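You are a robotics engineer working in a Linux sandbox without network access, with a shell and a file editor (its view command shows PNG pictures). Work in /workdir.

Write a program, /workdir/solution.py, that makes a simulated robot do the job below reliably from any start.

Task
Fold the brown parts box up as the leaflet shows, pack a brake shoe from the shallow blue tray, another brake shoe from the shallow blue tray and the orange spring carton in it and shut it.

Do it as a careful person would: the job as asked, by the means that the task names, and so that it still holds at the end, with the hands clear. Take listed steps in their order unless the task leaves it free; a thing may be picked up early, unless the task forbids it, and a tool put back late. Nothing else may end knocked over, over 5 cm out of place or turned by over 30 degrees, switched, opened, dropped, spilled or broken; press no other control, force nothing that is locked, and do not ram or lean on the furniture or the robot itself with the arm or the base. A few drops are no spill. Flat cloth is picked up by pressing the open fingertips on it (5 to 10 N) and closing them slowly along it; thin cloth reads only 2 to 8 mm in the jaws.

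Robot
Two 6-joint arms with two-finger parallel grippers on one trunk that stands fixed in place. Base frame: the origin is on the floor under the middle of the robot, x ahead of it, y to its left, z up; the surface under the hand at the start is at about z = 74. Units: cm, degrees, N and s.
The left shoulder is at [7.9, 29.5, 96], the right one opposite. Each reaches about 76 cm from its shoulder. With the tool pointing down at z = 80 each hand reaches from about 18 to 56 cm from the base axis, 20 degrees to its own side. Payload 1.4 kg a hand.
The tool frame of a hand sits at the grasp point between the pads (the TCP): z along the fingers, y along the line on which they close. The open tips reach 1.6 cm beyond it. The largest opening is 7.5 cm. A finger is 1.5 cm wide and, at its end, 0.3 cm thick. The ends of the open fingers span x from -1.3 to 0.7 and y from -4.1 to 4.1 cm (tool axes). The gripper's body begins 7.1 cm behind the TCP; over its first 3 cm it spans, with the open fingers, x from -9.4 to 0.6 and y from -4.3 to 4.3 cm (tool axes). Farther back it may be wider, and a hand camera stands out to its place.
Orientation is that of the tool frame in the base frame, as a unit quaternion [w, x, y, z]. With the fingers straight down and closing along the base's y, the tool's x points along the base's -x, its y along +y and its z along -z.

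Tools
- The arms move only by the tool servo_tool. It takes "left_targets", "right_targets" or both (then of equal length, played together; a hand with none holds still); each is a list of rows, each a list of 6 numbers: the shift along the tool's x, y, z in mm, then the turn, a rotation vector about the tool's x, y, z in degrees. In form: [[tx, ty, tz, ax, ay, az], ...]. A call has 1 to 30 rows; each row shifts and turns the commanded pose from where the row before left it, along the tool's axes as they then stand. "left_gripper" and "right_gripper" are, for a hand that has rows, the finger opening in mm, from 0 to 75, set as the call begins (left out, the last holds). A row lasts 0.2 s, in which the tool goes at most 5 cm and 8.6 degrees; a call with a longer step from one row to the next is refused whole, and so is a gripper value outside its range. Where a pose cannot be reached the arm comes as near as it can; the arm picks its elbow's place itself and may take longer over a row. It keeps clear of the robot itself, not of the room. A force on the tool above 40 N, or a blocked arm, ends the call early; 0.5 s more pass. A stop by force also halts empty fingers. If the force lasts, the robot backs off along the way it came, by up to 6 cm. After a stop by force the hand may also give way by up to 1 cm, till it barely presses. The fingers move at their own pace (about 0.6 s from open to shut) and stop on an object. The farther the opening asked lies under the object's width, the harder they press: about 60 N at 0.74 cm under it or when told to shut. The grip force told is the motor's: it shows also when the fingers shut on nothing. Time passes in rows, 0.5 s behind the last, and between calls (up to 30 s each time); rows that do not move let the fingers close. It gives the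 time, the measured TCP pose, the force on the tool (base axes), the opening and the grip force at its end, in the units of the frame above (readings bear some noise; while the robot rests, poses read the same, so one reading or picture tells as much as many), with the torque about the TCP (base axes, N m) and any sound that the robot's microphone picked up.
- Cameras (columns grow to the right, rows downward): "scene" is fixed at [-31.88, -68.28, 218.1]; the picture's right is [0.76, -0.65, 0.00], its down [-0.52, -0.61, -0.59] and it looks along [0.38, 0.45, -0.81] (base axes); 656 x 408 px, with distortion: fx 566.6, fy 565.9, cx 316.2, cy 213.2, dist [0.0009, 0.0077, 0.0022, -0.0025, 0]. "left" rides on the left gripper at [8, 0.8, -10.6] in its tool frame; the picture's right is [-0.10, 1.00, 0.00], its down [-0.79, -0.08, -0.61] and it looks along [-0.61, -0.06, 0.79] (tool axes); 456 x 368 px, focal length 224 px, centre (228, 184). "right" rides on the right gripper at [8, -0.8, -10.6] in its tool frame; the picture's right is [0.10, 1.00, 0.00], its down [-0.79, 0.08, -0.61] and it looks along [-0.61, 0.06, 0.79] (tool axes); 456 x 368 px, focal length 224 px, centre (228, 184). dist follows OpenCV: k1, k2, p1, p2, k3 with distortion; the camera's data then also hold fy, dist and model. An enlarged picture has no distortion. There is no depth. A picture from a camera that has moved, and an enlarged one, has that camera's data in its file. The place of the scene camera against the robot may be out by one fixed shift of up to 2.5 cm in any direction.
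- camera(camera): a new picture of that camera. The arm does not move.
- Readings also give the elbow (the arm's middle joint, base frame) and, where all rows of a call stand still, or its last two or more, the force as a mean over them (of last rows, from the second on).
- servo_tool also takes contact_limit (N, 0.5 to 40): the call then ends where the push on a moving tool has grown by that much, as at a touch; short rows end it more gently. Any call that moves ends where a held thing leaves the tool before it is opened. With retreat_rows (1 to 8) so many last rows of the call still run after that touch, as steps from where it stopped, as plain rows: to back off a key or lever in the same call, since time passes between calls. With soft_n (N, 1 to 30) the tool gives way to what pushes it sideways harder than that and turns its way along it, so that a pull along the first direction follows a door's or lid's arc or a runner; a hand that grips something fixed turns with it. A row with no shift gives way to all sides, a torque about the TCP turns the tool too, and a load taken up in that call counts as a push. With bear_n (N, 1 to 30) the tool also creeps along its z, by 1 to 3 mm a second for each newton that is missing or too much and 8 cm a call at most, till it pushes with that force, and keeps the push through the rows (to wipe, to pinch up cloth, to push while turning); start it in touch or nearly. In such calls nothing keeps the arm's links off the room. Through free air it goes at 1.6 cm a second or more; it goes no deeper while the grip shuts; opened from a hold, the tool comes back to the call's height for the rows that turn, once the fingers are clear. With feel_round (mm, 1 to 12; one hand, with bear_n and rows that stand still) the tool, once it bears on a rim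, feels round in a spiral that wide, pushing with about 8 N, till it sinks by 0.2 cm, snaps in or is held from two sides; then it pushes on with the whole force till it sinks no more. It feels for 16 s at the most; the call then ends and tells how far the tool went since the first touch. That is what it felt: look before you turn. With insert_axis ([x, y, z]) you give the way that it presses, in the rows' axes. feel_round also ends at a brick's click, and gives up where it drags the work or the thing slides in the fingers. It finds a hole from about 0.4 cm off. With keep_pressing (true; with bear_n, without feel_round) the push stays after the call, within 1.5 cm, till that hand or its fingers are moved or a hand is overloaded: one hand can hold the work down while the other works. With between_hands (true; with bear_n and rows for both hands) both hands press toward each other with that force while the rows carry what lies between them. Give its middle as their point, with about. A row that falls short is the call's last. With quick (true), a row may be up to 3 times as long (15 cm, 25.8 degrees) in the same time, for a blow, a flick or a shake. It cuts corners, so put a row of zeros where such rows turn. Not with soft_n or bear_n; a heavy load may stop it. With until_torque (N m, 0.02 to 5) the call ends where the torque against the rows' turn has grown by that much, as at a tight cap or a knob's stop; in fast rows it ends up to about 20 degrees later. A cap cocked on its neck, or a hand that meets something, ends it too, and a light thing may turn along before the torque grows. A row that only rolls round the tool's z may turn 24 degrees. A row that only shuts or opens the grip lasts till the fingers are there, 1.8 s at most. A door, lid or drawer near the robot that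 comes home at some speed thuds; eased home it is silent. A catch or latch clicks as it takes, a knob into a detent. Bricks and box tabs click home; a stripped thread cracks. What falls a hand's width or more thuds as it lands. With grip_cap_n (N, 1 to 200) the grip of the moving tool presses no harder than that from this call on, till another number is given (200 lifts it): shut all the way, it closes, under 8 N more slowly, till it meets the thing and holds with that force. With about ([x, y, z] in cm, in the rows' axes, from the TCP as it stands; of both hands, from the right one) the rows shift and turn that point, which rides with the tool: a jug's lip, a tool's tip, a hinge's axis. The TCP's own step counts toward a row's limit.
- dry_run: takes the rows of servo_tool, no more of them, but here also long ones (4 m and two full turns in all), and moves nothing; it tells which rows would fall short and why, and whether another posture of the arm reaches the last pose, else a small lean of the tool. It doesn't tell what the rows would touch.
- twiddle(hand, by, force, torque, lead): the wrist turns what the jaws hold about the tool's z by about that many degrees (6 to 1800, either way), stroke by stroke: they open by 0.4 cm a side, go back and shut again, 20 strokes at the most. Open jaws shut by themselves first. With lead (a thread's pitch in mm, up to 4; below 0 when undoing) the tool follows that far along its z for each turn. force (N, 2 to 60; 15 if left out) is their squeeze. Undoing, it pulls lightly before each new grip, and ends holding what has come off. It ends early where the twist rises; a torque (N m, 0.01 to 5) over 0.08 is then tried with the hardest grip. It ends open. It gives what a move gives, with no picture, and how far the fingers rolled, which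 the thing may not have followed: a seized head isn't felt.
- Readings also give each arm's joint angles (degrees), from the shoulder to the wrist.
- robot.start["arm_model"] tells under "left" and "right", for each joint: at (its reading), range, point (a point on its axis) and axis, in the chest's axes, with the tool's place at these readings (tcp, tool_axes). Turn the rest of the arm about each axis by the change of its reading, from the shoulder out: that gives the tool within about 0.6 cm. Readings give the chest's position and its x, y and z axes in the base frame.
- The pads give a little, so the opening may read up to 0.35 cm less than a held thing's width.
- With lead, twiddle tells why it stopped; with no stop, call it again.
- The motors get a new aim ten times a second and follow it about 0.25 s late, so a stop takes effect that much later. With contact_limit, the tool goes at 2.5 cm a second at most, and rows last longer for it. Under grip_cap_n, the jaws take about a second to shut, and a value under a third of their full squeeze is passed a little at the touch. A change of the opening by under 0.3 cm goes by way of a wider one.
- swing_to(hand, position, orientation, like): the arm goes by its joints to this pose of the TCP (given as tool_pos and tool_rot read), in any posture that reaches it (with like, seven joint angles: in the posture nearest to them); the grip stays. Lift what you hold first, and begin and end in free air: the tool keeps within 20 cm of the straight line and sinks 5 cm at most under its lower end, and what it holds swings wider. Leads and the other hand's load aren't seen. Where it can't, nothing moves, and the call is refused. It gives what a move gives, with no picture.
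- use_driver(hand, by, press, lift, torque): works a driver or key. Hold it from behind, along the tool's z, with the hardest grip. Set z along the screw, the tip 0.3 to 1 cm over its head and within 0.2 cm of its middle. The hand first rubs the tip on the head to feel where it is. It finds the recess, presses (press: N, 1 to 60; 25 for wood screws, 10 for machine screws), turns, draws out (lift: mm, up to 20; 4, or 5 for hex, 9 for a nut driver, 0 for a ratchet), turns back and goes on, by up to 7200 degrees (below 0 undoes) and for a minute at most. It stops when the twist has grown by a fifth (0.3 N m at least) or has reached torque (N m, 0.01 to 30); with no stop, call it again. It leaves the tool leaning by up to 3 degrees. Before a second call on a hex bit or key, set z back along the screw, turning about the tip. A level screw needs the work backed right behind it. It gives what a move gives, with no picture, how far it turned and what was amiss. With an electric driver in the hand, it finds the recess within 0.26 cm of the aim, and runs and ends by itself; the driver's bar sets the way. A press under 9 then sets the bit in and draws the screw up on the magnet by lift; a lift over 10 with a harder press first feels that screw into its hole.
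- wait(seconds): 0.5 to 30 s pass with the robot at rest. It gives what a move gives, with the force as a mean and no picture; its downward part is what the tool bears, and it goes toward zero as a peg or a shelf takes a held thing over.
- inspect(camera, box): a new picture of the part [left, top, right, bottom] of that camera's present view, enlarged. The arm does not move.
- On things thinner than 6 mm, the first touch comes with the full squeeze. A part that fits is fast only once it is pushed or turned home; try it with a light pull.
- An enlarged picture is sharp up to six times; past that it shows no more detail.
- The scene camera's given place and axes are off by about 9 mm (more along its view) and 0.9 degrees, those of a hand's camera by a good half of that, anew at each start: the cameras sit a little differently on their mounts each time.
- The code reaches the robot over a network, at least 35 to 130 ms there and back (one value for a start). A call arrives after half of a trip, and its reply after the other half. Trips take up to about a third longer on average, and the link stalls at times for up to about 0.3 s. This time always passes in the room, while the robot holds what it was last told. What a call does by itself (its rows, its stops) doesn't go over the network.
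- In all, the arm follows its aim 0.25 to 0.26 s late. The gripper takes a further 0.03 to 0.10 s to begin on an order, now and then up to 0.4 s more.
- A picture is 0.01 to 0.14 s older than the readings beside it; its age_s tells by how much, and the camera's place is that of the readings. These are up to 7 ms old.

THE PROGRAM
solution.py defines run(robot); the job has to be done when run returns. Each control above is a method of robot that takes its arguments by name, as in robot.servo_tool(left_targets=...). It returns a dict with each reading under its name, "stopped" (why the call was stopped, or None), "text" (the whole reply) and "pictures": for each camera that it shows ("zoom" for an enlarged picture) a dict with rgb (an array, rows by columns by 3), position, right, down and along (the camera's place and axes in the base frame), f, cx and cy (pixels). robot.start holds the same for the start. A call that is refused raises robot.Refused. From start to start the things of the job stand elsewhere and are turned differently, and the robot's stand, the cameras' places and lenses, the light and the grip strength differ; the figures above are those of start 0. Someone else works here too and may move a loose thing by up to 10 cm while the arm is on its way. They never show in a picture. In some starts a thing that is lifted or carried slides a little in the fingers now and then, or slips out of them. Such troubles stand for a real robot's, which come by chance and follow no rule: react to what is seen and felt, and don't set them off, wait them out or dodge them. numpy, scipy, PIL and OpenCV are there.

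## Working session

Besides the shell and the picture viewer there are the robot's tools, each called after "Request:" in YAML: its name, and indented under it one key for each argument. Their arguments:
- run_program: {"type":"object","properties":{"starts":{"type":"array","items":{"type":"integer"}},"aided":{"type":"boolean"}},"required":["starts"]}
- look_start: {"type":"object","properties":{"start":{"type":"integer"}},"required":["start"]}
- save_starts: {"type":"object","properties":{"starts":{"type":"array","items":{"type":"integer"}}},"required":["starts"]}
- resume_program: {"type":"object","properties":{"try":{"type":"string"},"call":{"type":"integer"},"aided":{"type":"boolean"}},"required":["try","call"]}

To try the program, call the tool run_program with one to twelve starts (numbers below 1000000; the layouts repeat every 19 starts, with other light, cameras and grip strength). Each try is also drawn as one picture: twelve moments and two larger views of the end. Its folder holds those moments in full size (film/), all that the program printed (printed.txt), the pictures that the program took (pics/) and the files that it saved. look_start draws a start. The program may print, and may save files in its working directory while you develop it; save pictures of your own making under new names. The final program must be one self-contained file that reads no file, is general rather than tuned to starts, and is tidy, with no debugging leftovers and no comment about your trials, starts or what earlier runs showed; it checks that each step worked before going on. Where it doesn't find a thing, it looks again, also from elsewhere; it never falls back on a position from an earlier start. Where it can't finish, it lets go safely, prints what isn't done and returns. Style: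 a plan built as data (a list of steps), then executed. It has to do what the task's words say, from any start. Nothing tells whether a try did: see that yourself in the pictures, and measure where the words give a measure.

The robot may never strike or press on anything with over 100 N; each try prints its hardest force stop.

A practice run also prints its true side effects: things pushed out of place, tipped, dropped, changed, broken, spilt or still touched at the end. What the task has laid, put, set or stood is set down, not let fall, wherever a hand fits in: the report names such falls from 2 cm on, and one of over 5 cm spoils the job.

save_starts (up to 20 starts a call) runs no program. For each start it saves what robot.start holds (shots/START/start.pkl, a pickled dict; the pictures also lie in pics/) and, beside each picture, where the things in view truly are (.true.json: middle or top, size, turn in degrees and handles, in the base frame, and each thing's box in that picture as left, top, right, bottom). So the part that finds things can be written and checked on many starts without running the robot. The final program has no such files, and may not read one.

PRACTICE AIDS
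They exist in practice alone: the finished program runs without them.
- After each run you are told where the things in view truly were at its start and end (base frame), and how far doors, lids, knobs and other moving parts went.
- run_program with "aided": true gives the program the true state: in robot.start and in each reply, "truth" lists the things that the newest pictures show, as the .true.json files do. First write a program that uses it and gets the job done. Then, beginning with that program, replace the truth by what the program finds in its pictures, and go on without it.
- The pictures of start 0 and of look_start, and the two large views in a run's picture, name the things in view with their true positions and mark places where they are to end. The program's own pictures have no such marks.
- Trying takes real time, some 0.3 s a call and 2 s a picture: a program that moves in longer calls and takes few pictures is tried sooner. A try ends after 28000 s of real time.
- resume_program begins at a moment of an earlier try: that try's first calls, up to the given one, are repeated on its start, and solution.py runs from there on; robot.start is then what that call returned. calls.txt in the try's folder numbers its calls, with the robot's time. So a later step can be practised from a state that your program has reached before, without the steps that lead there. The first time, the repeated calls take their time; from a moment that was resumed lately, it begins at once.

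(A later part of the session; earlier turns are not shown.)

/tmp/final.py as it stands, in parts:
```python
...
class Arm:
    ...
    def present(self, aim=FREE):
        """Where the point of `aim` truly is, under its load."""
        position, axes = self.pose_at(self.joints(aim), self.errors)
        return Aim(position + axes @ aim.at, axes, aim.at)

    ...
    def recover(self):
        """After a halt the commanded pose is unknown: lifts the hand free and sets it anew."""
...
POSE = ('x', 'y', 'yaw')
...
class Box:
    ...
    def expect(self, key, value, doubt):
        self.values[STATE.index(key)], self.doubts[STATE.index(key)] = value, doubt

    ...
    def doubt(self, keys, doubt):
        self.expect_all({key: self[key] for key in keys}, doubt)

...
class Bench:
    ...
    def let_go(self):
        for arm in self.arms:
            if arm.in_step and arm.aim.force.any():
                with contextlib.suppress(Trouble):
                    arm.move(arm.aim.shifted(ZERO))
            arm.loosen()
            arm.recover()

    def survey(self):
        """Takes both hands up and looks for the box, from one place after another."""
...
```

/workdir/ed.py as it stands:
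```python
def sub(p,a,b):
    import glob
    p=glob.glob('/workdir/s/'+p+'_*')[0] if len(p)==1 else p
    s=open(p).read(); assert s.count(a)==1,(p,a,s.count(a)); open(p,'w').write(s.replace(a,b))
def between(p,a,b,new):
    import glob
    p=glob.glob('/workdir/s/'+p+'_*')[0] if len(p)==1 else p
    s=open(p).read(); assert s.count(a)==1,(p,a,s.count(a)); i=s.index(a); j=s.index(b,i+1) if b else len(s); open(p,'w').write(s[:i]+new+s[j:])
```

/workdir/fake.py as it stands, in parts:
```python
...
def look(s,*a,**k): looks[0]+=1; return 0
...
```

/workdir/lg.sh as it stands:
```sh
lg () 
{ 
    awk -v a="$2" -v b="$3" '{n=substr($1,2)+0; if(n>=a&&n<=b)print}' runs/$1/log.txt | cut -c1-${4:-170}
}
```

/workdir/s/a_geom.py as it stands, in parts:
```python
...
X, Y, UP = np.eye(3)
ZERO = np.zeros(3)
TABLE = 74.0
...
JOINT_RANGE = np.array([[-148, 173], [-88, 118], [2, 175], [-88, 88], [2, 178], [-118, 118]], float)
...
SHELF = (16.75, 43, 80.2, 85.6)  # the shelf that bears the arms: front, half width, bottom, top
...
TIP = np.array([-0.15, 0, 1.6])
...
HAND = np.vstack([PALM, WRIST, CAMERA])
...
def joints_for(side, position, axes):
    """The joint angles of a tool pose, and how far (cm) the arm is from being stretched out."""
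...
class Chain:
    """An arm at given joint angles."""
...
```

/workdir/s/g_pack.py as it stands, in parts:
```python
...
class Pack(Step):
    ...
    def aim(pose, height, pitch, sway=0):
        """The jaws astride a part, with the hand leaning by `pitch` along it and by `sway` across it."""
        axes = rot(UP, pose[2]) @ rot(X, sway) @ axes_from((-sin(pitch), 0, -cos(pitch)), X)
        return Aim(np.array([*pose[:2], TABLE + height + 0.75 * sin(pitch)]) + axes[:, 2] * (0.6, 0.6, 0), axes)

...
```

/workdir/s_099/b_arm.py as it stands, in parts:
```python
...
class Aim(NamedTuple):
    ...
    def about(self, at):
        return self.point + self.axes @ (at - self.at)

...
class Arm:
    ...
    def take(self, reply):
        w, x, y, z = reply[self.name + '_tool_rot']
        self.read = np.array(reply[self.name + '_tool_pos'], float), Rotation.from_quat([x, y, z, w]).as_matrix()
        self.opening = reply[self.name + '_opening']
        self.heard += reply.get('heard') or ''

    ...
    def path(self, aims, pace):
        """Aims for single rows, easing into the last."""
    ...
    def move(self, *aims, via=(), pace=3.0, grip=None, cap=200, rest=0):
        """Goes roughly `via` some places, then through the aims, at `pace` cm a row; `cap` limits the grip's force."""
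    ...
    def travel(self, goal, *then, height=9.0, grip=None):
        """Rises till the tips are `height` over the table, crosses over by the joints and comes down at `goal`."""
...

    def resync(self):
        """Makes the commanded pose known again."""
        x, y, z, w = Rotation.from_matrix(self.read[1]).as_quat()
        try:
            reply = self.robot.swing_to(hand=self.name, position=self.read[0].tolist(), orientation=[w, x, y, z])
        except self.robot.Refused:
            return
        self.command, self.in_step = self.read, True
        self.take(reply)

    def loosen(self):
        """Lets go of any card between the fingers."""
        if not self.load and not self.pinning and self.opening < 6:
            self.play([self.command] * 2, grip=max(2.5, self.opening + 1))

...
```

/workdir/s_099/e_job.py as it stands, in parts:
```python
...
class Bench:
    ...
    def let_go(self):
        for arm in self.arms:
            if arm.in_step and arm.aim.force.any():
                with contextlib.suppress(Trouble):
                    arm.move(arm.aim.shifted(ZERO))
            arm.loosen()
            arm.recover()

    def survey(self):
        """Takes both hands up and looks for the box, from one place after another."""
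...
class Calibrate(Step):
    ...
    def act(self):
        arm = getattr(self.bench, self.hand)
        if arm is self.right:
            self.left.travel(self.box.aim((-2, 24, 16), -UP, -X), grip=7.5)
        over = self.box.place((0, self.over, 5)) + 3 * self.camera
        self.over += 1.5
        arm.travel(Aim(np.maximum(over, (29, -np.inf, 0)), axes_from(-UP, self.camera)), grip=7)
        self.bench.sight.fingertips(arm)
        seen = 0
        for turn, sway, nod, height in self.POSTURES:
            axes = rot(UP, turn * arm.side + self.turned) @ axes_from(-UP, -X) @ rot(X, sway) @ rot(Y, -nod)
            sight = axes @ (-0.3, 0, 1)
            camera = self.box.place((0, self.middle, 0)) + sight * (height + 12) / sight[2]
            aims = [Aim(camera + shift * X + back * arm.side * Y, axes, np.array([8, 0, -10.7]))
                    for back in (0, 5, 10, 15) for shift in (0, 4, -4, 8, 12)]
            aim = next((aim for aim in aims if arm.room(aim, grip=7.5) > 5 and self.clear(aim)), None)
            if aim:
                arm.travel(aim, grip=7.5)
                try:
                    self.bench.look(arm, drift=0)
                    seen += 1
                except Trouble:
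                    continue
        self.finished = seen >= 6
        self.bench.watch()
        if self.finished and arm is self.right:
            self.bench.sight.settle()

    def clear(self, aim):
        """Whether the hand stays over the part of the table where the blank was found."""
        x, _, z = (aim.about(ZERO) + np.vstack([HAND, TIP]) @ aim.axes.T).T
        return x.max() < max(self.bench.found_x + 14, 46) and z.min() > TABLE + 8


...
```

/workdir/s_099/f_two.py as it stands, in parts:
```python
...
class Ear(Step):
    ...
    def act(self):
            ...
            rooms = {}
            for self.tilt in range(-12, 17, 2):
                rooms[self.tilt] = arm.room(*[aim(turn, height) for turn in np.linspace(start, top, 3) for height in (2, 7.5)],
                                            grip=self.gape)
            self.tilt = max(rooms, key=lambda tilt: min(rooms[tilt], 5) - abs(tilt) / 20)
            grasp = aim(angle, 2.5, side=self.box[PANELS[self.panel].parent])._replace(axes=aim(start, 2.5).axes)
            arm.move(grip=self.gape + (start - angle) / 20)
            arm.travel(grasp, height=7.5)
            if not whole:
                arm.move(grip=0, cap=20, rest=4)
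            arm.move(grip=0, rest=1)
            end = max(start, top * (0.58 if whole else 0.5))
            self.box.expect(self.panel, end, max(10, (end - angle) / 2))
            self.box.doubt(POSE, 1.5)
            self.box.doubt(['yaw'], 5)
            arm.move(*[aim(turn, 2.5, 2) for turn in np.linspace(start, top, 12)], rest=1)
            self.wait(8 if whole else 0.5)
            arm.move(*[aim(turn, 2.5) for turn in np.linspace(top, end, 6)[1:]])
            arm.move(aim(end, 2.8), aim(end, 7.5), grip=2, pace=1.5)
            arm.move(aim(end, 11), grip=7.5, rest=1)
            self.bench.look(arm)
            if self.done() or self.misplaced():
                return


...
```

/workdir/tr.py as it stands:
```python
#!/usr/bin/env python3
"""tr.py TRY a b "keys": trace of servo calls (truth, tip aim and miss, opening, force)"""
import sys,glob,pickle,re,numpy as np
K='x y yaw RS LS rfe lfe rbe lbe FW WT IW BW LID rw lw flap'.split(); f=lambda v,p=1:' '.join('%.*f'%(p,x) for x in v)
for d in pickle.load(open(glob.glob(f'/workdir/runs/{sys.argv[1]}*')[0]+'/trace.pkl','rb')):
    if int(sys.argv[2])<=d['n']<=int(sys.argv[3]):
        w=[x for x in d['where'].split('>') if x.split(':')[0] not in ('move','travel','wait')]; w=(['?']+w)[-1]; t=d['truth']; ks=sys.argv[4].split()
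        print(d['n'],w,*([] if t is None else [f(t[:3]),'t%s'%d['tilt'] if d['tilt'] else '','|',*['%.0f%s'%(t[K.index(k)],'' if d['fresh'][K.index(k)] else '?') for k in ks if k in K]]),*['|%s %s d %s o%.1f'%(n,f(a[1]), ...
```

```bash
cd /workdir && ./tr.py 100_start109 5 34 "L F r" | cut -c1-200; cat lib.py; ls runs/100_start109/film
```

```text
6 act:947 25.9 13.6 -0.6  | |L 4.6 8.0 5.0 d -0.1 0.0 -0.1 o7.0 F 1 0 1 r -0 0 -0
8 act:958 25.9 13.6 -0.6  | |L -9.0 6.0 30.0 d -0.1 0.0 -0.1 o7.5 F 1 0 -0 r -0 0 -0
10 act:958 25.9 13.6 -0.6  | |L -19.6 6.1 22.0 d 0.0 0.0 -0.1 o7.5 F 1 -1 1 r -0 -0 0
12 act:958 25.9 13.6 -0.6  | |L -11.9 21.0 26.0 d -2.4 -9.8 0.6 o7.5 F -1 0 -0 r 26 0 -2
13 recover:350 25.9 13.6 -0.6  | |L -11.9 21.0 26.0 d -2.3 -9.7 3.5 o7.5 F -0 -0 -0 r 26 0 -2
14 resync:331 25.9 13.6 -0.6  | |L -11.9 21.0 26.0 d -2.3 -9.8 3.5 o7.5 F -1 -1 1 r 26 0 -2
15 recover:350 25.9 13.6 -0.6  | |L -5.3 10.1 17.8 d -0.1 0.0 2.8 o7.5 F -0 -1 -1 r -0 0 0
16 resync:331 25.9 13.6 -0.6  | |L -5.3 10.1 17.8 d -0.1 0.0 2.8 o7.5 F -1 0 0 r 0 0 -0
17 recover:350 25.9 13.6 -0.6  | |L -5.3 10.2 20.6 d -0.0 -0.0 0.0 o7.5 F -0 -0 -0 r 0 0 0 |R 5.2 -38.0 20.0 d -0.1 0.1 2.8 o7.5 F 3 1 0 r 0 0 -0
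18 resync:331 25.9 13.6 -0.6  | |L -5.3 10.2 20.6 d -0.0 -0.0 0.0 o7.5 F -0 0 0 r 0 0 0
19 watch:836 25.9 13.6 -0.6  | |L -5.3 10.2 20.6 d -0.0 -0.0 0.0 o7.5 F -1 -0 -0 r 0 0 0 |R 6.3 -27.0 20.0 d -0.1 0.0 -0.1 o7.5 F 1 0 -0 r -0 -0 -0
20 survey:875 25.9 13.6 -0.6  | |L 4.4 8.0 18.0 d -0.1 0.1 0.1 o7.5 F -1 0 1 r 0 0 0
23 act:947 25.9 13.6 -0.6  | |L 4.1 9.5 5.0 d -0.1 -0.0 -0.0 o7.0 F -0 -1 2 r -0 0 0
25 act:958 25.9 13.6 -0.6  | |L -9.0 6.1 30.0 d -0.0 -0.0 0.1 o7.5 F -0 0 -1 r 0 0 -0
27 act:958 25.9 13.6 -0.6  | |L -19.6 6.2 22.0 d 0.1 -0.0 -0.0 o7.5 F 1 -1 -0 r -0 -0 -0
29 act:958 25.9 13.6 -0.6  | |L -11.8 21.1 26.0 d -1.0 -6.2 1.5 o7.5 F -0 -1 -0 r 17 5 -3
30 recover:350 25.9 13.6 -0.6  | |L -11.8 21.1 26.0 d -1.0 -6.2 4.4 o7.5 F -1 -1 -1 r 17 5 -3
31 resync:331 25.9 13.6 -0.6  | |L -11.8 21.1 26.0 d -1.0 -6.2 4.4 o7.5 F 0 -1 -0 r 17 5 -3
32 recover:350 25.9 13.6 -0.6  | |L -4.8 11.8 18.4 d -0.0 -0.0 2.8 o7.5 F 0 0 -0 r 0 0 -0
33 resync:331 25.9 13.6 -0.6  | |L -4.8 11.8 18.4 d -0.1 -0.1 2.8 o7.5 F 1 0 3 r 0 0 -0
34 recover:350 25.9 13.6 -0.6  | |L -4.9 11.8 21.2 d -0.0 0.0 0.0 o7.5 F -0 -0 -0 r -0 0 0 |R 5.8 -26.8 20.0 d -0.3 0.6 2.8 o7.5 F 2 1 1 r 1 -0 1
import glob,pickle,time,sys,json
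for f in sorted(glob.glob('/workdir/s/[a-y]_*.py')): exec(compile(open(f).read(),f,'exec'))
np.set_printoptions(suppress=True,precision=2,linewidth=200)
def overlay(view,values,sc=2):
    im=cv2.resize(np.clip(view.rgb*(.6+.4*view.free[...,None]),0,255).astype(np.uint8),None,fx=sc,fy=sc,interpolation=cv2.INTER_CUBIC)
    sh=Shape(values); o,c,P,W=view.rims(sh); S=view.project(P)
    w,p,ways,off=view.edges(sh,4); good=set(w[abs(off)<2])
    for i in set(o)|set(c): cv2.circle(im,tuple(int(v) for v in ((S[i]+.5)*sc-.5).round()),1,((0,255,0) if i in o else (0,255,255)) if i in good else (255,0,0) if i in o else (255,0,255),-1)
    return im
def sheet(ims,cols=3,out='/tmp/m.png'):
    ims=list(ims)
    while len(ims)%cols and len(ims)>cols: ims.append(ims[0]*0)
    cv2.imwrite(out,np.vstack([np.hstack(ims[i:i+cols]) for i in range(0,len(ims),cols)])[...,::-1])
_d=open('/workdir/s/z_dev.py').read(); exec(_d[_d.index('SHORT='):_d.index('class Spy')]); exec(_d[_d.index('def state('):_d.index('def after(')])
def looks(t): return pickle.load(open(glob.glob(f'/workdir/runs/{t}*')[0]+'/looks.pkl','rb'))
class Replay:
    start=pickle.load(open('/workdir/shots/0/start.pkl','rb'))
    def camera(s,**k): return s.r
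    inspect=camera
def replay(d,b=None):
    s=pickle.loads(d['state'])
    if b is None: b=Bench(Replay()); restore(b,s)
    else:
        for a,x in zip(b.arms,s['arms']): a.read,a.opening,a.aim=x['read'],x['opening'],Aim(*x['aim'])
    V=[]
    for r in d['replies']:
        (c,p),=r['pictures'].items(); b.robot.r=dict(r,pictures={c:dict(p,rgb=cv2.imdecode(p['rgb'],1))}); V.append(View(getattr(b,c)))
    return b,V
_l=Part.likeness; SC=[]
def _lk(s,*a): r=_l(s,*a); SC.append(r.max()); return r
Part.likeness=_lk
def score(): return max(SC[-13:])
00_0s.png
01_13s.png
02_18s.png
03_32s.png
04_37s.png
05_49s.png
06_55s.png
07_66s.png
08_72s.png
09_85s.png
10_90s.png
11_93s.png
```

View /workdir/runs/100_start109/film.png

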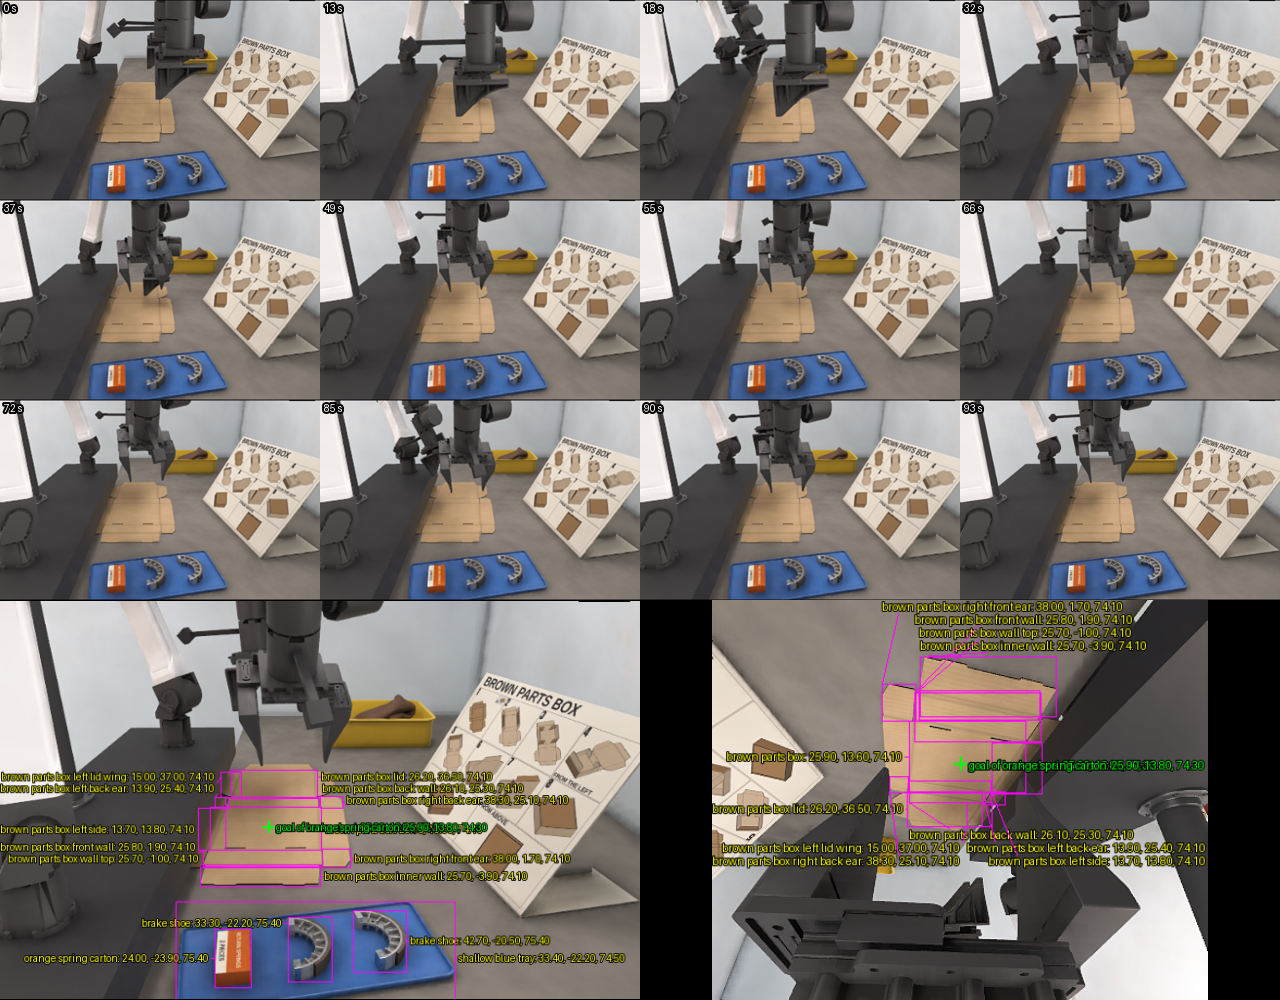

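```bash
cd /workdir && cp -r s s_100 && cat > /tmp/e1.py <<'EOF'
import sys; sys.path.insert(0,'/workdir')
from ed import *
sub('e','''            if aim:
                arm.travel(aim, grip=7.5)
                try:
                    self.bench.look(arm, drift=0)
                    seen += 1
                except Trouble:
                    continue
''','''            if aim:
                with contextlib.suppress(Trouble):
                    arm.travel(aim, grip=7.5)
                    self.bench.look(arm, drift=0)
                    seen += 1
''')
sub('e','''        """Whether the hand stays over the part of the table where the blank was found."""
        x, _, z = (aim.about(ZERO) + np.vstack([HAND, TIP]) @ aim.axes.T).T
        return x.max() < max(self.bench.found_x + 14, 46) and z.min() > TABLE + 8
''','''        """Whether the hand stays between the robot's shelf and the far edge of the blank."""
        x, _, z = (aim.about(ZERO) + np.vstack([HAND, TIP]) @ aim.axes.T).T
        return aim.point[0] > SHELF[0] - 2 and x.max() < max(self.bench.found_x + 14, 46) and z.min() > TABLE + 8
''')
between('b','    def resync(self):','    def loosen(self):','''    def resync(self):
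        """Makes the commanded pose known again, by a swing to a pose close by that the robot accepts."""
        chain = Chain(self.side, np.clip(joints_for(self.side, *self.read)[0], *(JOINT_RANGE + (2, -2)).T))
        x, y, z, w = Rotation.from_matrix(chain.axes).as_quat()
        for position in chain.position + np.outer((0, 1, 2.5), X + UP):
            with contextlib.suppress(self.robot.Refused):
                self.take(self.robot.swing_to(hand=self.name, position=position.tolist(), orientation=[w, x, y, z]))
                self.command, self.in_step = (position, chain.axes), True
                return

''')
sub('f','''                arm.move(grip=0, cap=20, rest=4)
            arm.move(grip=0, rest=1)
            end =''','''                arm.move(grip=0, cap=20, rest=3)
                arm.move(aim(start, 2.5), pace=0.6, rest=2)
            arm.move(grip=0, rest=1)
            end =''')
EOF
python3 /tmp/e1.py; cat ed.py; grep -n "def resync" -A16 s/b_arm.py; cat fake.py; cat b.py
```

```text
def sub(p,a,b):
    import glob
    p=glob.glob('/workdir/s/'+p+'_*')[0] if len(p)==1 else p
    s=open(p).read(); assert s.count(a)==1,(p,a,s.count(a)); open(p,'w').write(s.replace(a,b))
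def between(p,a,b,new):
    import glob
    p=glob.glob('/workdir/s/'+p+'_*')[0] if len(p)==1 else p
    s=open(p).read(); assert s.count(a)==1,(p,a,s.count(a)); i=s.index(a); j=s.index(b,i+1) if b else len(s); open(p,'w').write(s[:i]+new+s[j:])
171:    def resync(self):
172-        """Makes the commanded pose known again, by a swing to a pose close by that the robot accepts."""
173-        chain = Chain(self.side, np.clip(joints_for(self.side, *self.read)[0], *(JOINT_RANGE + (2, -2)).T))
174-        x, y, z, w = Rotation.from_matrix(chain.axes).as_quat()
175-        for position in chain.position + np.outer((0, 1, 2.5), X + UP):
176-            with contextlib.suppress(self.robot.Refused):
177-                self.take(self.robot.swing_to(hand=self.name, position=position.tolist(), orientation=[w, x, y, z]))
178-                self.command, self.in_step = (position, chain.axes), True
179-                return
180-
181-    def loosen(self):
182-        """Lets go of any card between the fingers."""
183-        if not self.load and not self.pinning and self.opening < 6:
184-            self.play([self.command] * 2, grip=max(2.5, self.opening + 1))
185-
186-    def recover(self):
187-        """After a halt the commanded pose is unknown: lifts the hand free and sets it anew."""
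"""offline check of reach on all layouts: a robot that follows every command, a sight that sees what is expected"""
exec(open('/tmp/lib.py').read()); import traceback
BOX=[(37,21,15),(30,16,-7),(38.5,23.3,3),(34.9,12.5,-13),(35.9,16.4,-12),(27.2,23.4,-19),(35.8,14.8,21),(30.8,20.2,7),(37.4,15,16),(33.6,25.7,12),(30,10.1,13),(45.2,24.9,31),(33.1,17.9,-4),(28.9,23.2,-20),(25.9,13.6,-1),(28.7,26.6,19),(34.6,24.8,-34),(37.9,22.6,8),(40.8,26.2,1)]
class Fake:
    Refused=KeyError
    def __init__(s,n): s.start=pickle.load(open(f'shots/{n}/start.pkl','rb')); s.r=dict(s.start); s.r['stopped']=None; s.r['heard']='click'; s.n=0
    def wait(s,**k): return s.r
    swing_to=wait
    def servo_tool(s,**k):
        s.n+=1
        for h in ('left','right'):
            w,x,y,z=s.r[h+'_tool_rot']; R=Rotation.from_quat([x,y,z,w]); p=np.array(s.r[h+'_tool_pos'],float)
            for row in k.get(h+'_targets',[]):
                p=p+R.apply(row[:3])/10; R=R*Rotation.from_rotvec(row[3:],degrees=True)
                q,sl=joints_for(1 if h=='left' else -1,p,R.as_matrix()); m=Chain(1 if h=='left' else -1,q).clearance(max(s.r[h+"_opening"],k.get(h+"_gripper",0)/10)); room=min(*(q-JOINT_RANGE[:,0]),*(JOINT_RANGE[:,1]-q),5*sl)
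                if m<.4 or room<0:
                    key=('guard' if m<.4 else 'joint',h,s.what,[f.name+':%d'%f.lineno for f in traceback.extract_stack() if re.search('/[e-p]_',f.filename)][-1]); s.warn[key]=min(s.warn.get(key,99),round(float(m if m<.4 else room),1))
            x,y,z,w=R.as_quat(); s.r[h+'_tool_rot']=[w,x,y,z]; s.r[h+'_tool_pos']=p
            if h+'_gripper' in k: s.r[h+'_opening']=max(.2 if h=='left' else .8,k[h+'_gripper']/10)
        return s.r
looks=[0]
def look(s,*a,**k): looks[0]+=1; return 0
Bench.look=look; Sight.fingertips=lambda s,a:0; View=lambda *a,**k:0; g0=Crease.grip
def grip(s): g0(s); s.held_at=1.7
Crease.grip=grip; pr0=Arm.present
Arm.present=lambda s,a=FREE:a if a.force.any() else pr0(s,a); f0=Pack.find
def find(s):
    if not b.packed:
        l=Part.locate; Part.locate=lambda *a:None
        try: f0(s)
        except Trouble as e:
            if 'seen' not in str(e): o.append('LOOKOUT')
        Part.locate=l; b.survey()
    return f0(s)
Pack.find=find; r0=Crease.roll
def roll(s,*a): r0(s,*a); o.append('%.0f'%s.box[s.panel])
Crease.roll=roll
def items(n):
    T={}
    for f in glob.glob(f'shots/{n}/pics/*.true.json'):
        j=json.load(open(f))
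        for t in (j if isinstance(j,list) else j['things']): T[(t['name'],*t.get('centre',[0]))]=t
    S=sorted((t for t in T.values() if 'shoe' in t['name']),key=lambda t:t['yaw'])
    return [np.array([*(np.array(t['centre'])+1.5*rot(UP,t['yaw'])[:,1])[:2],t['yaw']]) for t in S]+[np.array([*(2*np.array(S[0]['centre'])-S[1]['centre'])[:2],S[0]['yaw']])]
Pack.holding=lambda s:True; p0=Pack.bring
def bring(s,pick,pitch,slot):
    H=pick.about(ZERO)+HAND@pick.axes.T; 'v' in sys.argv and o.append('%s p%d x%s u%.1f v%.1f y%.0f;'%(pick.point[:2].round(),pitch,(pick.axes[:2,0]*9).round(),*slot[:2],H[H[:,2]<85,1].min(initial=0))+'SWAY%.0f'%(57*pick.axes[2,1])*int(abs(pick.axes[2,1])>.01)); s.flip=pick.axes[:2,0]@(cos(I[len(b.packed)][2]),sin(I[len(b.packed)][2]))<0; return p0(s,pick,pitch,slot)
Pack.bring=bring; c0=Pack.check
def check(s,pitch,slot):
    I[len(b.packed)]=np.array([*b.box.place((*slot[:2],0))[:2],slot[2]+b.box['yaw']]); return c0(s,pitch,slot)
s0=Pack.slide_into_reach
def slide(s,p):
    I[len(b.packed)]=s0(s,p); o.append('SLID'); return I[len(b.packed)]
Pack.slide_into_reach=slide; Pack.check=check; Part.locate=lambda *a:I[[p[0] for p in PLAN].index(rb.what)-16]
for n in eval(sys.argv[1]):
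    I=items(n)
    def match(s,v): s.box.values[:3]=BOX[n]; return True
    FindBox.match=match; rb=Fake(n); rb.warn={}; b=Bench(rb); o=[]
    for what,kind,st in PLAN:
        rb.what=what; looks[0]=0
        try:
            step=kind(b,**st)
            def go():
                if not step.done(): step.prepare(); step.act()
            go()
            if kind is Calibrate: o.append(looks[0])
            if not step.done(): o.append('NOT DONE '+what)
        except Trouble as e: o.append((what,str(e),[f.name+':%d'%f.lineno for f in traceback.extract_tb(e.__traceback__)][2:-1])); break
    print(n,rb.n,*o,rb.warn or '')
#!/usr/bin/env python3
"""b.py [final] | [last=N] [from=TRY:STEP] [strict] [hooks=file]"""
import sys,glob,pickle,base64,zlib,py_compile
A=dict((a.split('=')+[''])[:2] for a in sys.argv[1:])
src=''.join(open(f).read() for f in sorted(glob.glob('/workdir/s/[a-y]_*.py')))
if 'final' not in A:
    S=[]
    for e in A['from'].split(',') if 'from' in A else []:
        t,first=e.split(':'); first=int(first); d=glob.glob(f'/workdir/runs/{t}*')[0]
        call,saved=pickle.load(open(d+'/states.pkl','rb'))[first]; print(d.split('/')[-1],'call',call); S.append((call,int(A.get('step',first)),saved))
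    saved=S and base64.b64encode(zlib.compress(pickle.dumps(S)))
    src+=open('/workdir/s/z_dev.py').read()+f"\nLAST,STRICT={A.get('last')},{'strict' in A}\nSAVED={saved!r}\nHOOKS={open(A['hooks']).read() if 'hooks' in A else ''!r}\n"
open(A.get('out','/workdir/solution.py'),'w').write(src); py_compile.compile(A.get('out','/workdir/solution.py'),doraise=True)
```

```bash
cd /workdir && cp lib.py /tmp/lib.py && nproc && time (for g in "[0,1,2,3,4]" "[5,6,7,8,9]" "[10,11,12,13,14]" "[15,16,17,18]"; do python3 fake.py "$g" & done; wait) 2>&1 | cut -c1-250
```

```text
2
15 467 11 91 91 8 92 92 
16 467 10 91 91 8 92 92 
17 467 10 91 91 8 92 92 
18 467 10 91 91 9 92 92 SLID 
5 468 11 91 91 8 92 92 
6 473 11 91 91 8 92 92 SLID 
7 468 11 91 91 8 92 92 
8 467 10 91 91 8 92 92 
9 467 11 91 91 8 92 92 
0 467 10 91 91 8 92 92 
1 468 11 91 91 8 92 92 
2 458 10 91 91 8 92 92 
3 467 10 91 91 8 92 92 
4 470 10 91 91 8 92 92 
10 467 11 91 91 8 92 92 
11 458 10 91 91 8 92 92 
12 470 11 91 91 8 92 92 
13 468 11 91 91 8 92 92 
14 468 11 91 91 8 92 92 
real	1m0.422s
user	1m59.464s
sys	0m0.270s
```

```bash
cd /workdir && cat > /tmp/e2.py <<'EOF'
import sys; sys.path.insert(0,'/workdir')
from ed import *
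sub('f','''            if not whole:
                arm.move(grip=0, cap=20, rest=3)
                arm.move(aim(start, 2.5), pace=0.6, rest=2)
            arm.move(grip=0, rest=1)
            end = max(start, top * (0.58 if whole else 0.5))
            self.box.expect(self.panel, end, max(10, (end - angle) / 2))
            self.box.doubt(POSE, 1.5)
            self.box.doubt(['yaw'], 5)
''','''            end = max(start, top * (0.58 if whole else 0.5))
            self.box.expect(self.panel, end, max(10, (end - angle) / 2))
            self.box.doubt(POSE, 1.5)
            self.box.doubt(['yaw'], 5)
            if not whole:
                arm.move(grip=0, cap=20, rest=3)
                arm.move(aim(start, 2.5), pace=0.6, rest=2)
            arm.move(grip=0, rest=1)
''')
EOF
python3 /tmp/e2.py; cat > /tmp/h1.py <<'EOF'
for a in bench.arms:
    a.take(spy.start); a.command=a.read; a.in_step=False; a.aim=a.present()
bench.left.pinning=True
bench.box.expect('left front ear',48,32)
bench.right.loosen(); bench.right.recover(); bench.let_go(); bench.box.doubts=np.minimum(2.5*bench.box.doubts,40); bench.survey()
EOF
sed -i '1i bench=spy.bench' /tmp/h1.py; python3 fake.py "[17]"; ./b.py from=100_start112:10 last=12 hooks=/tmp/h1.py
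```

```text
17 467 10 91 91 8 92 92 
100_start112 call 251
```

Request:
resume_program:
  try: "100_start112"
  call: 261
  aided: true

```text
start 112: the program ran to its end; ended at 894 s after 201 calls; force stops 1, the hardest at 40 N; side effects: none; picture: runs/101_start112/film.png
truly, at the start (base frame, cm): brown parts box middle [37.9, 22.6, 74.1], turned 8.0 degrees; brake shoe middle [48.4, -15.6, 75.4], turned -87.0 degrees; brown parts box inside top [37.9, 22.8, 74.3], turned 8.0 degrees; brake shoe middle [38.9, -15.7, 75.4], turned -94.0 degrees; orange spring carton middle [29.5, -15.8, 75.4], turned -94.0 degrees; brown parts box left side middle [25.8, 21.0, 74.1], turned to 0.0 degrees (shut 90.0, open 0.0); brown parts box front wall middle [39.6, 11.0, 74.1], turned to -0.0 degrees (shut 90.0, open 0.0); brown parts box wall top middle [40.0, 8.2, 74.1], turned to -0.0 degrees (shut 90.0, open 0.0); brown parts box left front ear middle [27.5, 9.3, 74.1], turned to -0.0 degrees (shut 90.0, open 0.0); brown parts box back wall middle [36.3, 34.3, 74.1], turned to -0.0 degrees (shut 90.0, open 0.0); brown parts box inner wall middle [40.4, 5.4, 74.1], turned to -0.0 degrees (shut 90.0, open 0.0); brown parts box right side middle [50.0, 24.3, 74.1], turned to 0.0 degrees (shut 90.0, open 0.0); brown parts box left back ear middle [24.3, 32.5, 74.1], turned to 0.0 degrees (shut 90.0, open 0.0); shallow blue tray middle [39.0, -15.7, 74.5], turned -90.0 degrees; brown parts box right front ear middle [51.7, 12.7, 74.1], turned to -0.0 degrees (shut 90.0, open 0.0); brown parts box right back ear middle [48.4, 35.9, 74.1], turned to 0.0 degrees (shut 90.0, open 0.0)
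truly, at the end (base frame, cm): brown parts box middle [37.1, 18.8, 74.2], turned 9.0 degrees; brake shoe middle [48.4, -15.6, 75.4], turned -87.0 degrees; brown parts box inside top [37.1, 18.9, 74.3], turned 9.0 degrees; brake shoe middle [38.9, -15.7, 75.4], turned -94.0 degrees; orange spring carton middle [29.5, -15.8, 75.4], turned -94.0 degrees; brown parts box right back ear middle [42.5, 28.8, 76.8], turned to 86.2 degrees (shut 90.0, open 0.0); brown parts box back wall middle [35.3, 30.4, 74.2], turned to -0.0 degrees (shut 90.0, open 0.0); brown parts box left back ear middle [28.9, 26.6, 76.8], turned to 85.8 degrees (shut 90.0, open 0.0); brown parts box right side middle [46.7, 20.3, 76.7], turned to 88.6 degrees (shut 90.0, open 0.0); brown parts box lid middle [33.5, 41.4, 74.1], turned to 0.0 degrees (shut 90.0, open 0.0); brown parts box right lid wing middle [44.5, 43.5, 74.2], turned to 0.3 degrees (shut 90.0, open 0.0); brown parts box left side middle [27.5, 17.3, 76.7], turned to 87.2 degrees (shut 90.0, open 0.0); shallow blue tray middle [39.0, -15.7, 74.5], turned -90.0 degrees; brown parts box inner wall middle [38.8, 8.1, 80.4], turned to 77.6 degrees (shut 90.0, open 0.0); brown parts box left lid wing middle [22.4, 40.0, 74.2], turned to 0.1 degrees (shut 90.0, open 0.0); brown parts box right front ear middle [45.2, 11.0, 76.8], turned to 86.5 degrees (shut 90.0, open 0.0)
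truly, parts that move: brown parts box left side turns from 90 (shut) to 0 (open) degrees: 0 at the start, 0 to 149.9 on the way, 87.2 at the end; brown parts box front wall turns from 90 (shut) to 0 (open) degrees: -0 at the start, -3.4 to 92 on the way, 51.2 at the end; brown parts box wall top turns from 90 (shut) to 0 (open) degrees: -0 at the start, -0.6 to 22.7 on the way, 9.2 at the end; brown parts box left front ear turns from 90 (shut) to 0 (open) degrees: -0 at the start, -35.4 to 99 on the way, 85.1 at the end; brown parts box back wall turns from 90 (shut) to 0 (open) degrees: -0 at the start, -0.9 to 1.1 on the way, -0 at the end; brown parts box inner wall turns from 90 (shut) to 0 (open) degrees: -0 at the start, -0 to 129.9 on the way, 77.6 at the end; brown parts box right side turns from 90 (shut) to 0 (open) degrees: 0 at the start, 0 to 153.6 on the way, 88.6 at the end; brown parts box left back ear turns from 90 (shut) to 0 (open) degrees: 0 at the start, -35.9 to 147.4 on the way, 85.8 at the end
```

```bash
cd /workdir; . ./lg.sh; lg 101_start112 0 900 240;  ./tr.py 101_start112 251 345 "LS lfe FW WT IW F" | cut -c1-190
```

```text
[263]   look [38.3 23.5 -1.8] e[-0.7  0.1  0.2] RS=85 LS=79 rfe=86 lfe=48(+31) rbe=84(-2) lbe=85 IW=18(-3) q1.00,0.95,383
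[263] STEP 10 turn in the left front ear t=545/21
[266]   look [38.4 23.5 -1.7] e[-0.6  0.1  0.3] lfe=43(+27) q1.00,0.89,200
[277]   look [38.5 23.6 -1.7] e[-0.5  0.1  0.3] lfe=90(+77) q1.00,0.89,155
[277] STEP 11 roll the front wall over and lock its tabs t=585/69
[281]   look [38.3 23.4 -1.7] e[-0.7 -0.1  0.3] lfe=90(+77) q1.00,0.81,241
[293] TROUBLE the front wall is not between the fingers act:1233>pinch:1274 [39.  23.7 -2.1] t0 RS=85 LS=78 rfe=106 lfe=94 rbe=86 lbe=86 FW=91 WT=9 IW=62
[305]   look [39.1 29.3 -4.3] e[-0.6 -0.9  0.1] rfe=76(-11) lfe=56(-20) rbe=87 FW=33(-17) IW=126(+87) q1.00,0.67,361
[309]   look [39.3 30.2 -4.5] e[-0.4  0.  -0.1] LS=76 rfe=74(-13) lfe=56(-20) FW=31(-19) IW=126(+87) q1.00,0.80,364
[312]    held 1.74
[317]   look [38.  23.6 -0.2] e[-0.6  0.3  0.1] RS=89 rfe=76(-11) lfe=58(-18) FW=34(-15) IW=126(+87) q1.00,0.88,388
[320]   look [38.  23.6  0.1] e[-0.6  0.3  0.3] rfe=78(-9) lfe=61(-15) FW=39(-11) IW=126(+87) q1.00,0.76,331
[329] TROUBLE the front wall is not between the fingers act:1233>pinch:1274 [38.6 23.4 -0.6] t0 RS=89 LS=79 rfe=100 lfe=92 rbe=86 lbe=86 FW=91 WT=9 IW=67
[341]   look [38.7 27.6 -1.2] e[-0.3 -2.2  0.6] rfe=79(-7) lfe=62(-15) FW=36(-14) IW=126(+85) q0.99,0.63,318
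[345]   look [38.4 29.6 -1.7] e[-0.6 -0.2  0.2] rfe=78(-8) lfe=62(-16) FW=33(-17) IW=126(+85) q1.00,0.82,374
[348]   look [38.4 30.  -1.5] e[-0.6  0.2  0.4] rfe=77(-9) lfe=62(-16) FW=31(-19) IW=126(+85) q1.00,0.83,389
[351]    held 1.72
[356]   look [37.7 23.3 -0.1] e[-0.7  0.3  0.3] rfe=78(-9) lfe=63(-15) FW=34(-15) IW=126(+85) q1.00,0.87,391
[359]   look [37.7 23.3  0.1] e[-0.7  0.3  0.5] rfe=79(-7) lfe=66(-12) FW=39(-11) IW=126(+85) q1.00,0.76,342
[368] TROUBLE the front wall is not between the fingers act:1233>pinch:1274 [38.4 23.1 -0.5] t0 RS=89 LS=79 rfe=97 lfe=92 rbe=86 lbe=86 FW=91 WT=8 IW=68
[380]   LOOK FAILED [37.7 23.3  0.1] e[-1.4 -6.3  2.2] rfe=79(-7) lfe=66(-12) FW=52(+3) WT=35(+34) IW=70(+26) q0.98,0.57,287
[380]   look [38.9 29.3 -1.5] e[-0.2 -0.3  0.6] LS=73(-6) rfe=83(-4) lfe=51(-26) rbe=91(+5) lbe=91(+5) FW=32(-17) WT=41(+40) IW=83(+39) q1.00,0.70,343
[384]   look [38.5 29.7 -2.1] e[-0.6  0.1 -0.1] LS=78 rfe=78(-9) lfe=54(-24) rbe=87 lbe=87 FW=31(-18) WT=-1(-2) IW=126(+82) q1.00,0.85,381
[387]    held 1.66
[392]   look [37.9 23.3 -0.3] e[-0.6  0.3  0.4] rfe=79(-8) lfe=56(-22) FW=34(-15) IW=125(+81) q1.00,0.88,383
[395]   look [37.9 23.3 -0.1] e[-0.6  0.3  0.6] rfe=79(-7) lfe=59(-18) FW=38(-11) IW=126(+81) q1.00,0.75,328
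[416]   look [37.9 22.7 -0.6] e[-0.7 -0.4 -0. ] LS=78(-5) rfe=79(-14) lfe=59(-31) FW=90 WT=59(+51) IW=121(+35) q1.00,0.63,49
[451]   look [36.6 19.1  9.3] e[-0.5  0.3  0.4] LS=81(-6) rfe=80(-6) FW=39(-12) WT=4(-5) IW=93(+15) q1.00,0.93,460
[451] FAILED roll the front wall over and lock its tabs
[452] END [37.1 18.8  8.9] t0 RS=89 LS=87 rfe=86 lfe?=85 rbe=86 lbe=86 FW?=51 WT?=9 IW=78 t=893/348
253 recover:350 38.8 23.4 -2.6  | 80 33 0 -0 20 |R -8.1 -12.7 3.0 d 0.0 0.0 0.0 o0.2 F 1 1 0
254 resync:333 38.8 23.3 -2.6  | 79 35 0 -0 20
255 recover:350 38.8 23.3 -2.7  | 79 35 0 -0 20 |L -0.1 3.3 0.8 d -0.5 -0.0 2.5 o7.5 F 0 -0 -2
256 resync:333 38.8 23.3 -2.7  | 79 35 0 -0 20
257 loosen:340 39.0 23.4 -2.0  | 79 21 0 -0 20 |R -7.9 -12.6 3.0 d -0.0 -0.0 -0.0 o2.5 F 0 0 0
258 recover:350 39.0 23.4 -2.0  | 79 16 0 -0 20 |R -7.9 -12.6 3.0 d -0.3 -0.5 2.6 o2.5 F -2 -4 0
259 resync:333 39.0 23.4 -2.0  | 79 16 0 -0 20
260 watch:836 39.0 23.4 -2.0  | 79 16 0 -0 20 |R -7.4 -36.3 20.0 d 0.0 0.0 -0.1 o7.5 F 1 2 -0
261 survey:875 39.0 23.4 -2.0  | 79 16 0? -0? 20? |L -0.0 8.0 18.0 d 0.1 0.1 -0.1 o7.5 F -0 1 -0
264 hold:1159 39.0 23.4 -2.0  | 79 16 0 -0 20 |R -5.0 -28.0 12.0 d 0.1 -0.0 0.2 o7.5 F -2 -1 0
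267 hold:845 39.0 23.4 -2.0  | 79 16 0 -0? 20 |L 0.0 3.5 0.9 d -0.2 0.1 0.1 o7.5 F 1 0 1
268 hold:847 39.0 23.4 -2.0  | 79 16 0 -0? 20 |L 0.0 3.5 0.3 d -0.1 0.0 0.3 o7.5 F -0 0 16
269 act:1179 39.0 23.4 -2.0  | 79 16 0 -0? 20 |R -5.1 -28.0 12.0 d 0.1 -0.0 0.1 o3.5 F -1 -1 0
270 act:1180 39.0 23.4 -2.0  | 78 8 0 -0 20 |R -7.3 -11.9 3.2 d 0.1 0.1 0.2 o3.5 F -1 -0 1
271 act:1188 39.0 23.4 -2.0  | 78 12 0 -0 20 |R -7.3 -11.9 3.2 d 0.0 0.1 -0.0 o0.0 F 0 0 2
272 act:1189 39.0 23.4 -2.0  | 78 12 0 -0 20 |R -7.6 -5.3 2.8 d 1.8 -1.8 -0.5 o0.0 F 1 -6 2
273 act:1190 39.0 23.5 -2.0  | 78 12 0 -0 20
274 act:1191 39.0 23.5 -2.0  | 78 12 0 -0 20 |R -5.6 -9.1 2.9 d -0.2 -0.2 -0.2 o0.0 F 2 4 -0
275 act:1192 39.0 23.5 -2.0  | 78 12 0 -0 20 |R -6.0 -9.1 7.9 d -0.1 -0.1 -0.3 o2.0 F 0 -1 -0
276 act:1193 39.0 23.5 -2.0  | 78 12 0 -0 20 |R -6.2 -9.1 11.4 d 0.0 0.1 0.0 o7.5 F -0 -1 0
278 lift_off:853 39.0 23.5 -2.0  | 78 12 0 -0 20 |L -0.1 3.4 2.3 d 0.0 0.1 0.1 o7.5 F 2 -0 -2
279 hover:827 39.0 23.5 -2.0  | 78 12 0 -0 20 |R 0.0 -22.0 9.0 d -0.1 -0.1 -0.3 o7.5 F 1 2 -1
282 hold:845 39.0 23.5 -2.0  | 78 12 0 -0 20 |L 0.0 3.5 0.9 d -0.1 0.0 0.0 o7.5 F 0 -1 1
283 hold:847 39.0 23.5 -2.0  | 78 12 0 -0 20 |L 0.0 3.5 0.3 d -0.1 0.1 0.2 o7.5 F -2 -1 20
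284 lift:1242 39.0 23.5 -2.0  | 78 12 0 -0 20 |R -0.0 -22.0 1.5 d -0.3 -0.2 -0.2 o0.0 F -2 0 0
285 lift:1243 39.0 23.5 -2.0  | 78 12 0 -0 20 |R -0.0 -18.5 0.5 d 0.0 -0.1 -0.0 o0.0 F -3 -2 2
286 lift:1246 39.0 23.5 -2.0  | 67 94 88 9 37 |R -0.0 -7.1 8.1 d -0.1 0.3 0.1 o0.0 F -0 -3 3
287 lift:1250 39.0 23.5 -2.0  | 71 66 40 1 22 |R -0.0 -16.5 4.7 d -0.2 -0.0 0.1 o0.0 F -2 -0 1
288 roll_over:1256 39.0 23.5 -2.0  | 71 66 40 1 22 |R -3.0 -16.5 5.8 d -0.0 -0.1 -0.2 o0.0 F 2 0 -1
289 roll_over:1257 39.0 23.5 -2.0  | 71 66 40 1 22 |R -3.0 -16.5 5.8 d -0.1 -0.1 -0.2 o4.5 F 1 0 -0
290 roll_over:1259 39.0 23.5 -2.0  | 75 96 90 14 53 |R -3.0 -5.6 7.5 d -0.0 0.1 -0.0 o4.5 F -3 -5 6
291 roll_over:1261 39.0 23.5 -2.0  | 76 97 91 12 64 |R -3.0 -5.2 5.9 d 0.1 0.0 1.0 o4.5 F -1 -2 10
292 roll_over:1262 39.0 23.5 -2.0  | 77 99 92 11 72 |R -3.0 -5.7 4.1 d 0.1 0.8 2.2 o4.5 F -3 -6 15
293 pinch:1270 39.0 23.7 -2.1  | 78 94 91 9 62 |R -3.0 -5.7 4.1 d 0.2 -0.2 2.4 o0.0 F -1 -4 18
294 let_go:859 39.0 23.7 -2.1  | 78 94 91 10 62 |L 0.0 3.5 0.3 d -0.1 0.1 0.4 o7.5 F 1 2 2
295 recover:350 39.0 23.7 -2.1  | 78 94 91 10 62 |L 0.0 3.5 0.3 d -0.5 0.1 2.7 o7.5 F -0 0 -2
296 resync:333 39.0 23.7 -2.1  | 78 94 91 10 62
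297 let_go:859 39.7 28.7 -3.2  | 78 78 51 2 39 |R -3.0 -5.7 4.1 d 0.2 0.2 1.1 o0.0 F -1 -1 0
298 loosen:340 39.8 29.6 -3.8  | 77 78 53 2 39 |R -3.0 -5.7 4.1 d 0.2 0.2 1.1 o2.5 F -1 -2 1
299 recover:350 39.8 29.7 -3.7  | 77 77 51 2 39 |R -3.0 -5.7 4.1 d 0.1 0.0 2.4 o2.5 F -0 0 -2
300 recover:350 39.8 29.7 -3.7  | 77 77 50 2 39 |R -3.0 -5.7 4.1 d 0.2 -0.0 5.3 o2.5 F 1 1 -2
301 resync:333 39.8 29.7 -3.6  | 77 77 50 2 39
302 watch:836 39.7 30.2 -4.4  | 76 76 50 1 39 |R -6.2 -36.6 20.0 d -0.1 0.1 -0.1 o7.5 F 1 1 0
303 survey:875 39.7 30.2 -4.4  | 76 76 50 1 39 |L -0.2 8.0 18.0 d 0.0 0.0 -0.0 o7.5 F -0 -0 -1
306 watch:836 39.7 30.2 -4.4  | 76 76 50 1 39 |R -4.9 -42.7 20.0 d -0.1 0.0 -0.1 o7.5 F 0 1 -0
307 hover:827 39.7 30.2 -4.4  | 76 76 50 1 39 |L 10.7 0.0 9.0 d -0.2 -0.0 -0.0 o6.5 F -2 0 0
310 grip:1032 39.7 30.2 -4.4  | 76 76 50 1 39 |L 9.9 0.0 6.3 d 0.0 0.1 -0.0 o2.6 F 0 0 0
311 grip:1033 39.7 30.2 -4.4  | 76 76 50 1 39 |L 9.9 0.0 1.9 d -0.1 0.0 0.1 o2.6 F -0 0 1
312 grip:1038 39.8 30.3 -4.5  | 76 76 49 1 39 |L 9.9 0.0 1.9 d -0.3 0.0 -0.0 o0.2 F 0 -1 -0
313 carry:1047 38.6 23.3 -0.3  | 76 76 49 1 39 |L 9.6 0.0 2.0 d -0.0 0.1 -0.0 o0.2 F 0 1 1
314 release:1075 38.6 23.3 -0.3  | 76 76 49 1 39 |L 9.6 0.0 8.0 d -0.1 0.0 -0.3 o3.0 F -0 -0 -0
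315 hover:827 38.6 23.3 -0.3  | 76 76 49 1 39 |L 10.6 0.0 9.0 d 0.0 -0.0 0.2 o6.5 F -2 0 -0
318 hover:827 38.6 23.3 -0.2  | 76? 76 49 1 39 |R -0.0 -22.0 9.0 d -0.2 -0.0 0.1 o7.5 F -1 -1 -1
321 hold:845 38.6 23.3 -0.3  | 76 76 49 1 39 |L -0.0 3.5 0.9 d -0.1 0.1 -0.1 o7.5 F -0 0 -0
322 hold:847 38.6 23.3 -0.3  | 76 76 49 1 39 |L -0.0 3.5 0.3 d -0.1 0.1 0.2 o7.5 F -1 0 19
323 act:1231 38.6 23.3 -0.3  | 76 76 49 1 39 |R -3.0 -13.6 6.2 d -0.0 -0.1 -0.1 o4.5 F 0 -0 0
324 roll_over:1256 38.6 23.3 -0.3  | 76 76 49 1 39 |R -3.0 -13.6 6.2 d -0.0 -0.1 -0.1 o4.5 F -1 -1 1
325 roll_over:1257 38.6 23.3 -0.3  | 76 76 49 1 39 |R -3.0 -13.6 6.2 d -0.0 -0.1 -0.1 o4.5 F -0 -1 1
326 roll_over:1259 38.6 23.4 -0.3  | 77 94 91 10 72 |R -3.0 -5.2 5.9 d 0.1 -2.1 0.3 o4.5 F -0 -6 13
327 roll_over:1261 38.6 23.4 -0.3  | 78 94 91 11 77 |R -3.0 -5.2 5.9 d 0.2 -2.1 0.1 o4.5 F -2 -7 14
328 roll_over:1262 38.6 23.4 -0.3  | 78 95 91 12 79 |R -3.0 -5.7 4.1 d 0.2 -1.6 1.7 o4.5 F -1 -6 18
329 pinch:1270 38.6 23.4 -0.6  | 79 92 91 9 67 |R -3.0 -5.7 4.1 d 0.3 -0.6 2.3 o0.0 F -1 -3 18
330 let_go:859 38.6 23.4 -0.6  | 79 92 91 9 67 |L -0.0 3.5 0.3 d -0.1 0.0 0.3 o7.5 F -2 2 5
331 recover:350 38.6 23.4 -0.6  | 79 92 91 10 67 |L -0.0 3.5 0.3 d -0.5 -0.0 2.6 o7.5 F 2 1 -2
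332 resync:333 38.6 23.4 -0.6  | 79 92 91 10 67
333 let_go:859 39.0 25.2 0.0  | 79 90 90 4 49 |R -3.0 -5.7 4.1 d 0.9 0.6 2.5 o0.0 F -2 -2 5
334 loosen:340 39.1 29.6 -1.4  | 79 80 56 2 42 |R -3.0 -5.7 4.1 d 0.6 0.4 1.8 o2.5 F 0 -2 2
335 recover:350 39.0 29.8 -1.8  | 78 78 50 2 41 |R -3.0 -5.7 4.1 d 0.2 -0.1 2.5 o2.5 F 0 1 -1
336 recover:350 39.0 29.8 -1.8  | 78 78 50 2 41 |R -3.0 -5.7 4.1 d 0.2 0.1 5.6 o2.5 F -3 -3 -1
337 resync:333 39.0 29.8 -1.8  | 78 78 50 2 41
338 watch:836 39.0 29.8 -1.8  | 78 78 50 2 41 |R -7.0 -36.5 20.0 d -0.2 0.0 -0.2 o7.5 F 1 1 1
339 survey:875 39.0 29.8 -1.8  | 78 78 50 2 41 |L 0.0 8.0 18.0 d -0.1 0.0 0.2 o7.5 F 1 -0 -0
342 watch:836 39.0 29.8 -1.8  | 78 78 50 2 41 |R -6.9 -40.7 20.0 d -0.2 0.0 -0.2 o7.5 F 0 0 0
343 hover:827 39.0 29.8 -1.8  | 78? 78 50 2 41 |L 10.6 0.0 9.0 d -0.1 0.0 0.2 o6.5 F -1 0 -0
```

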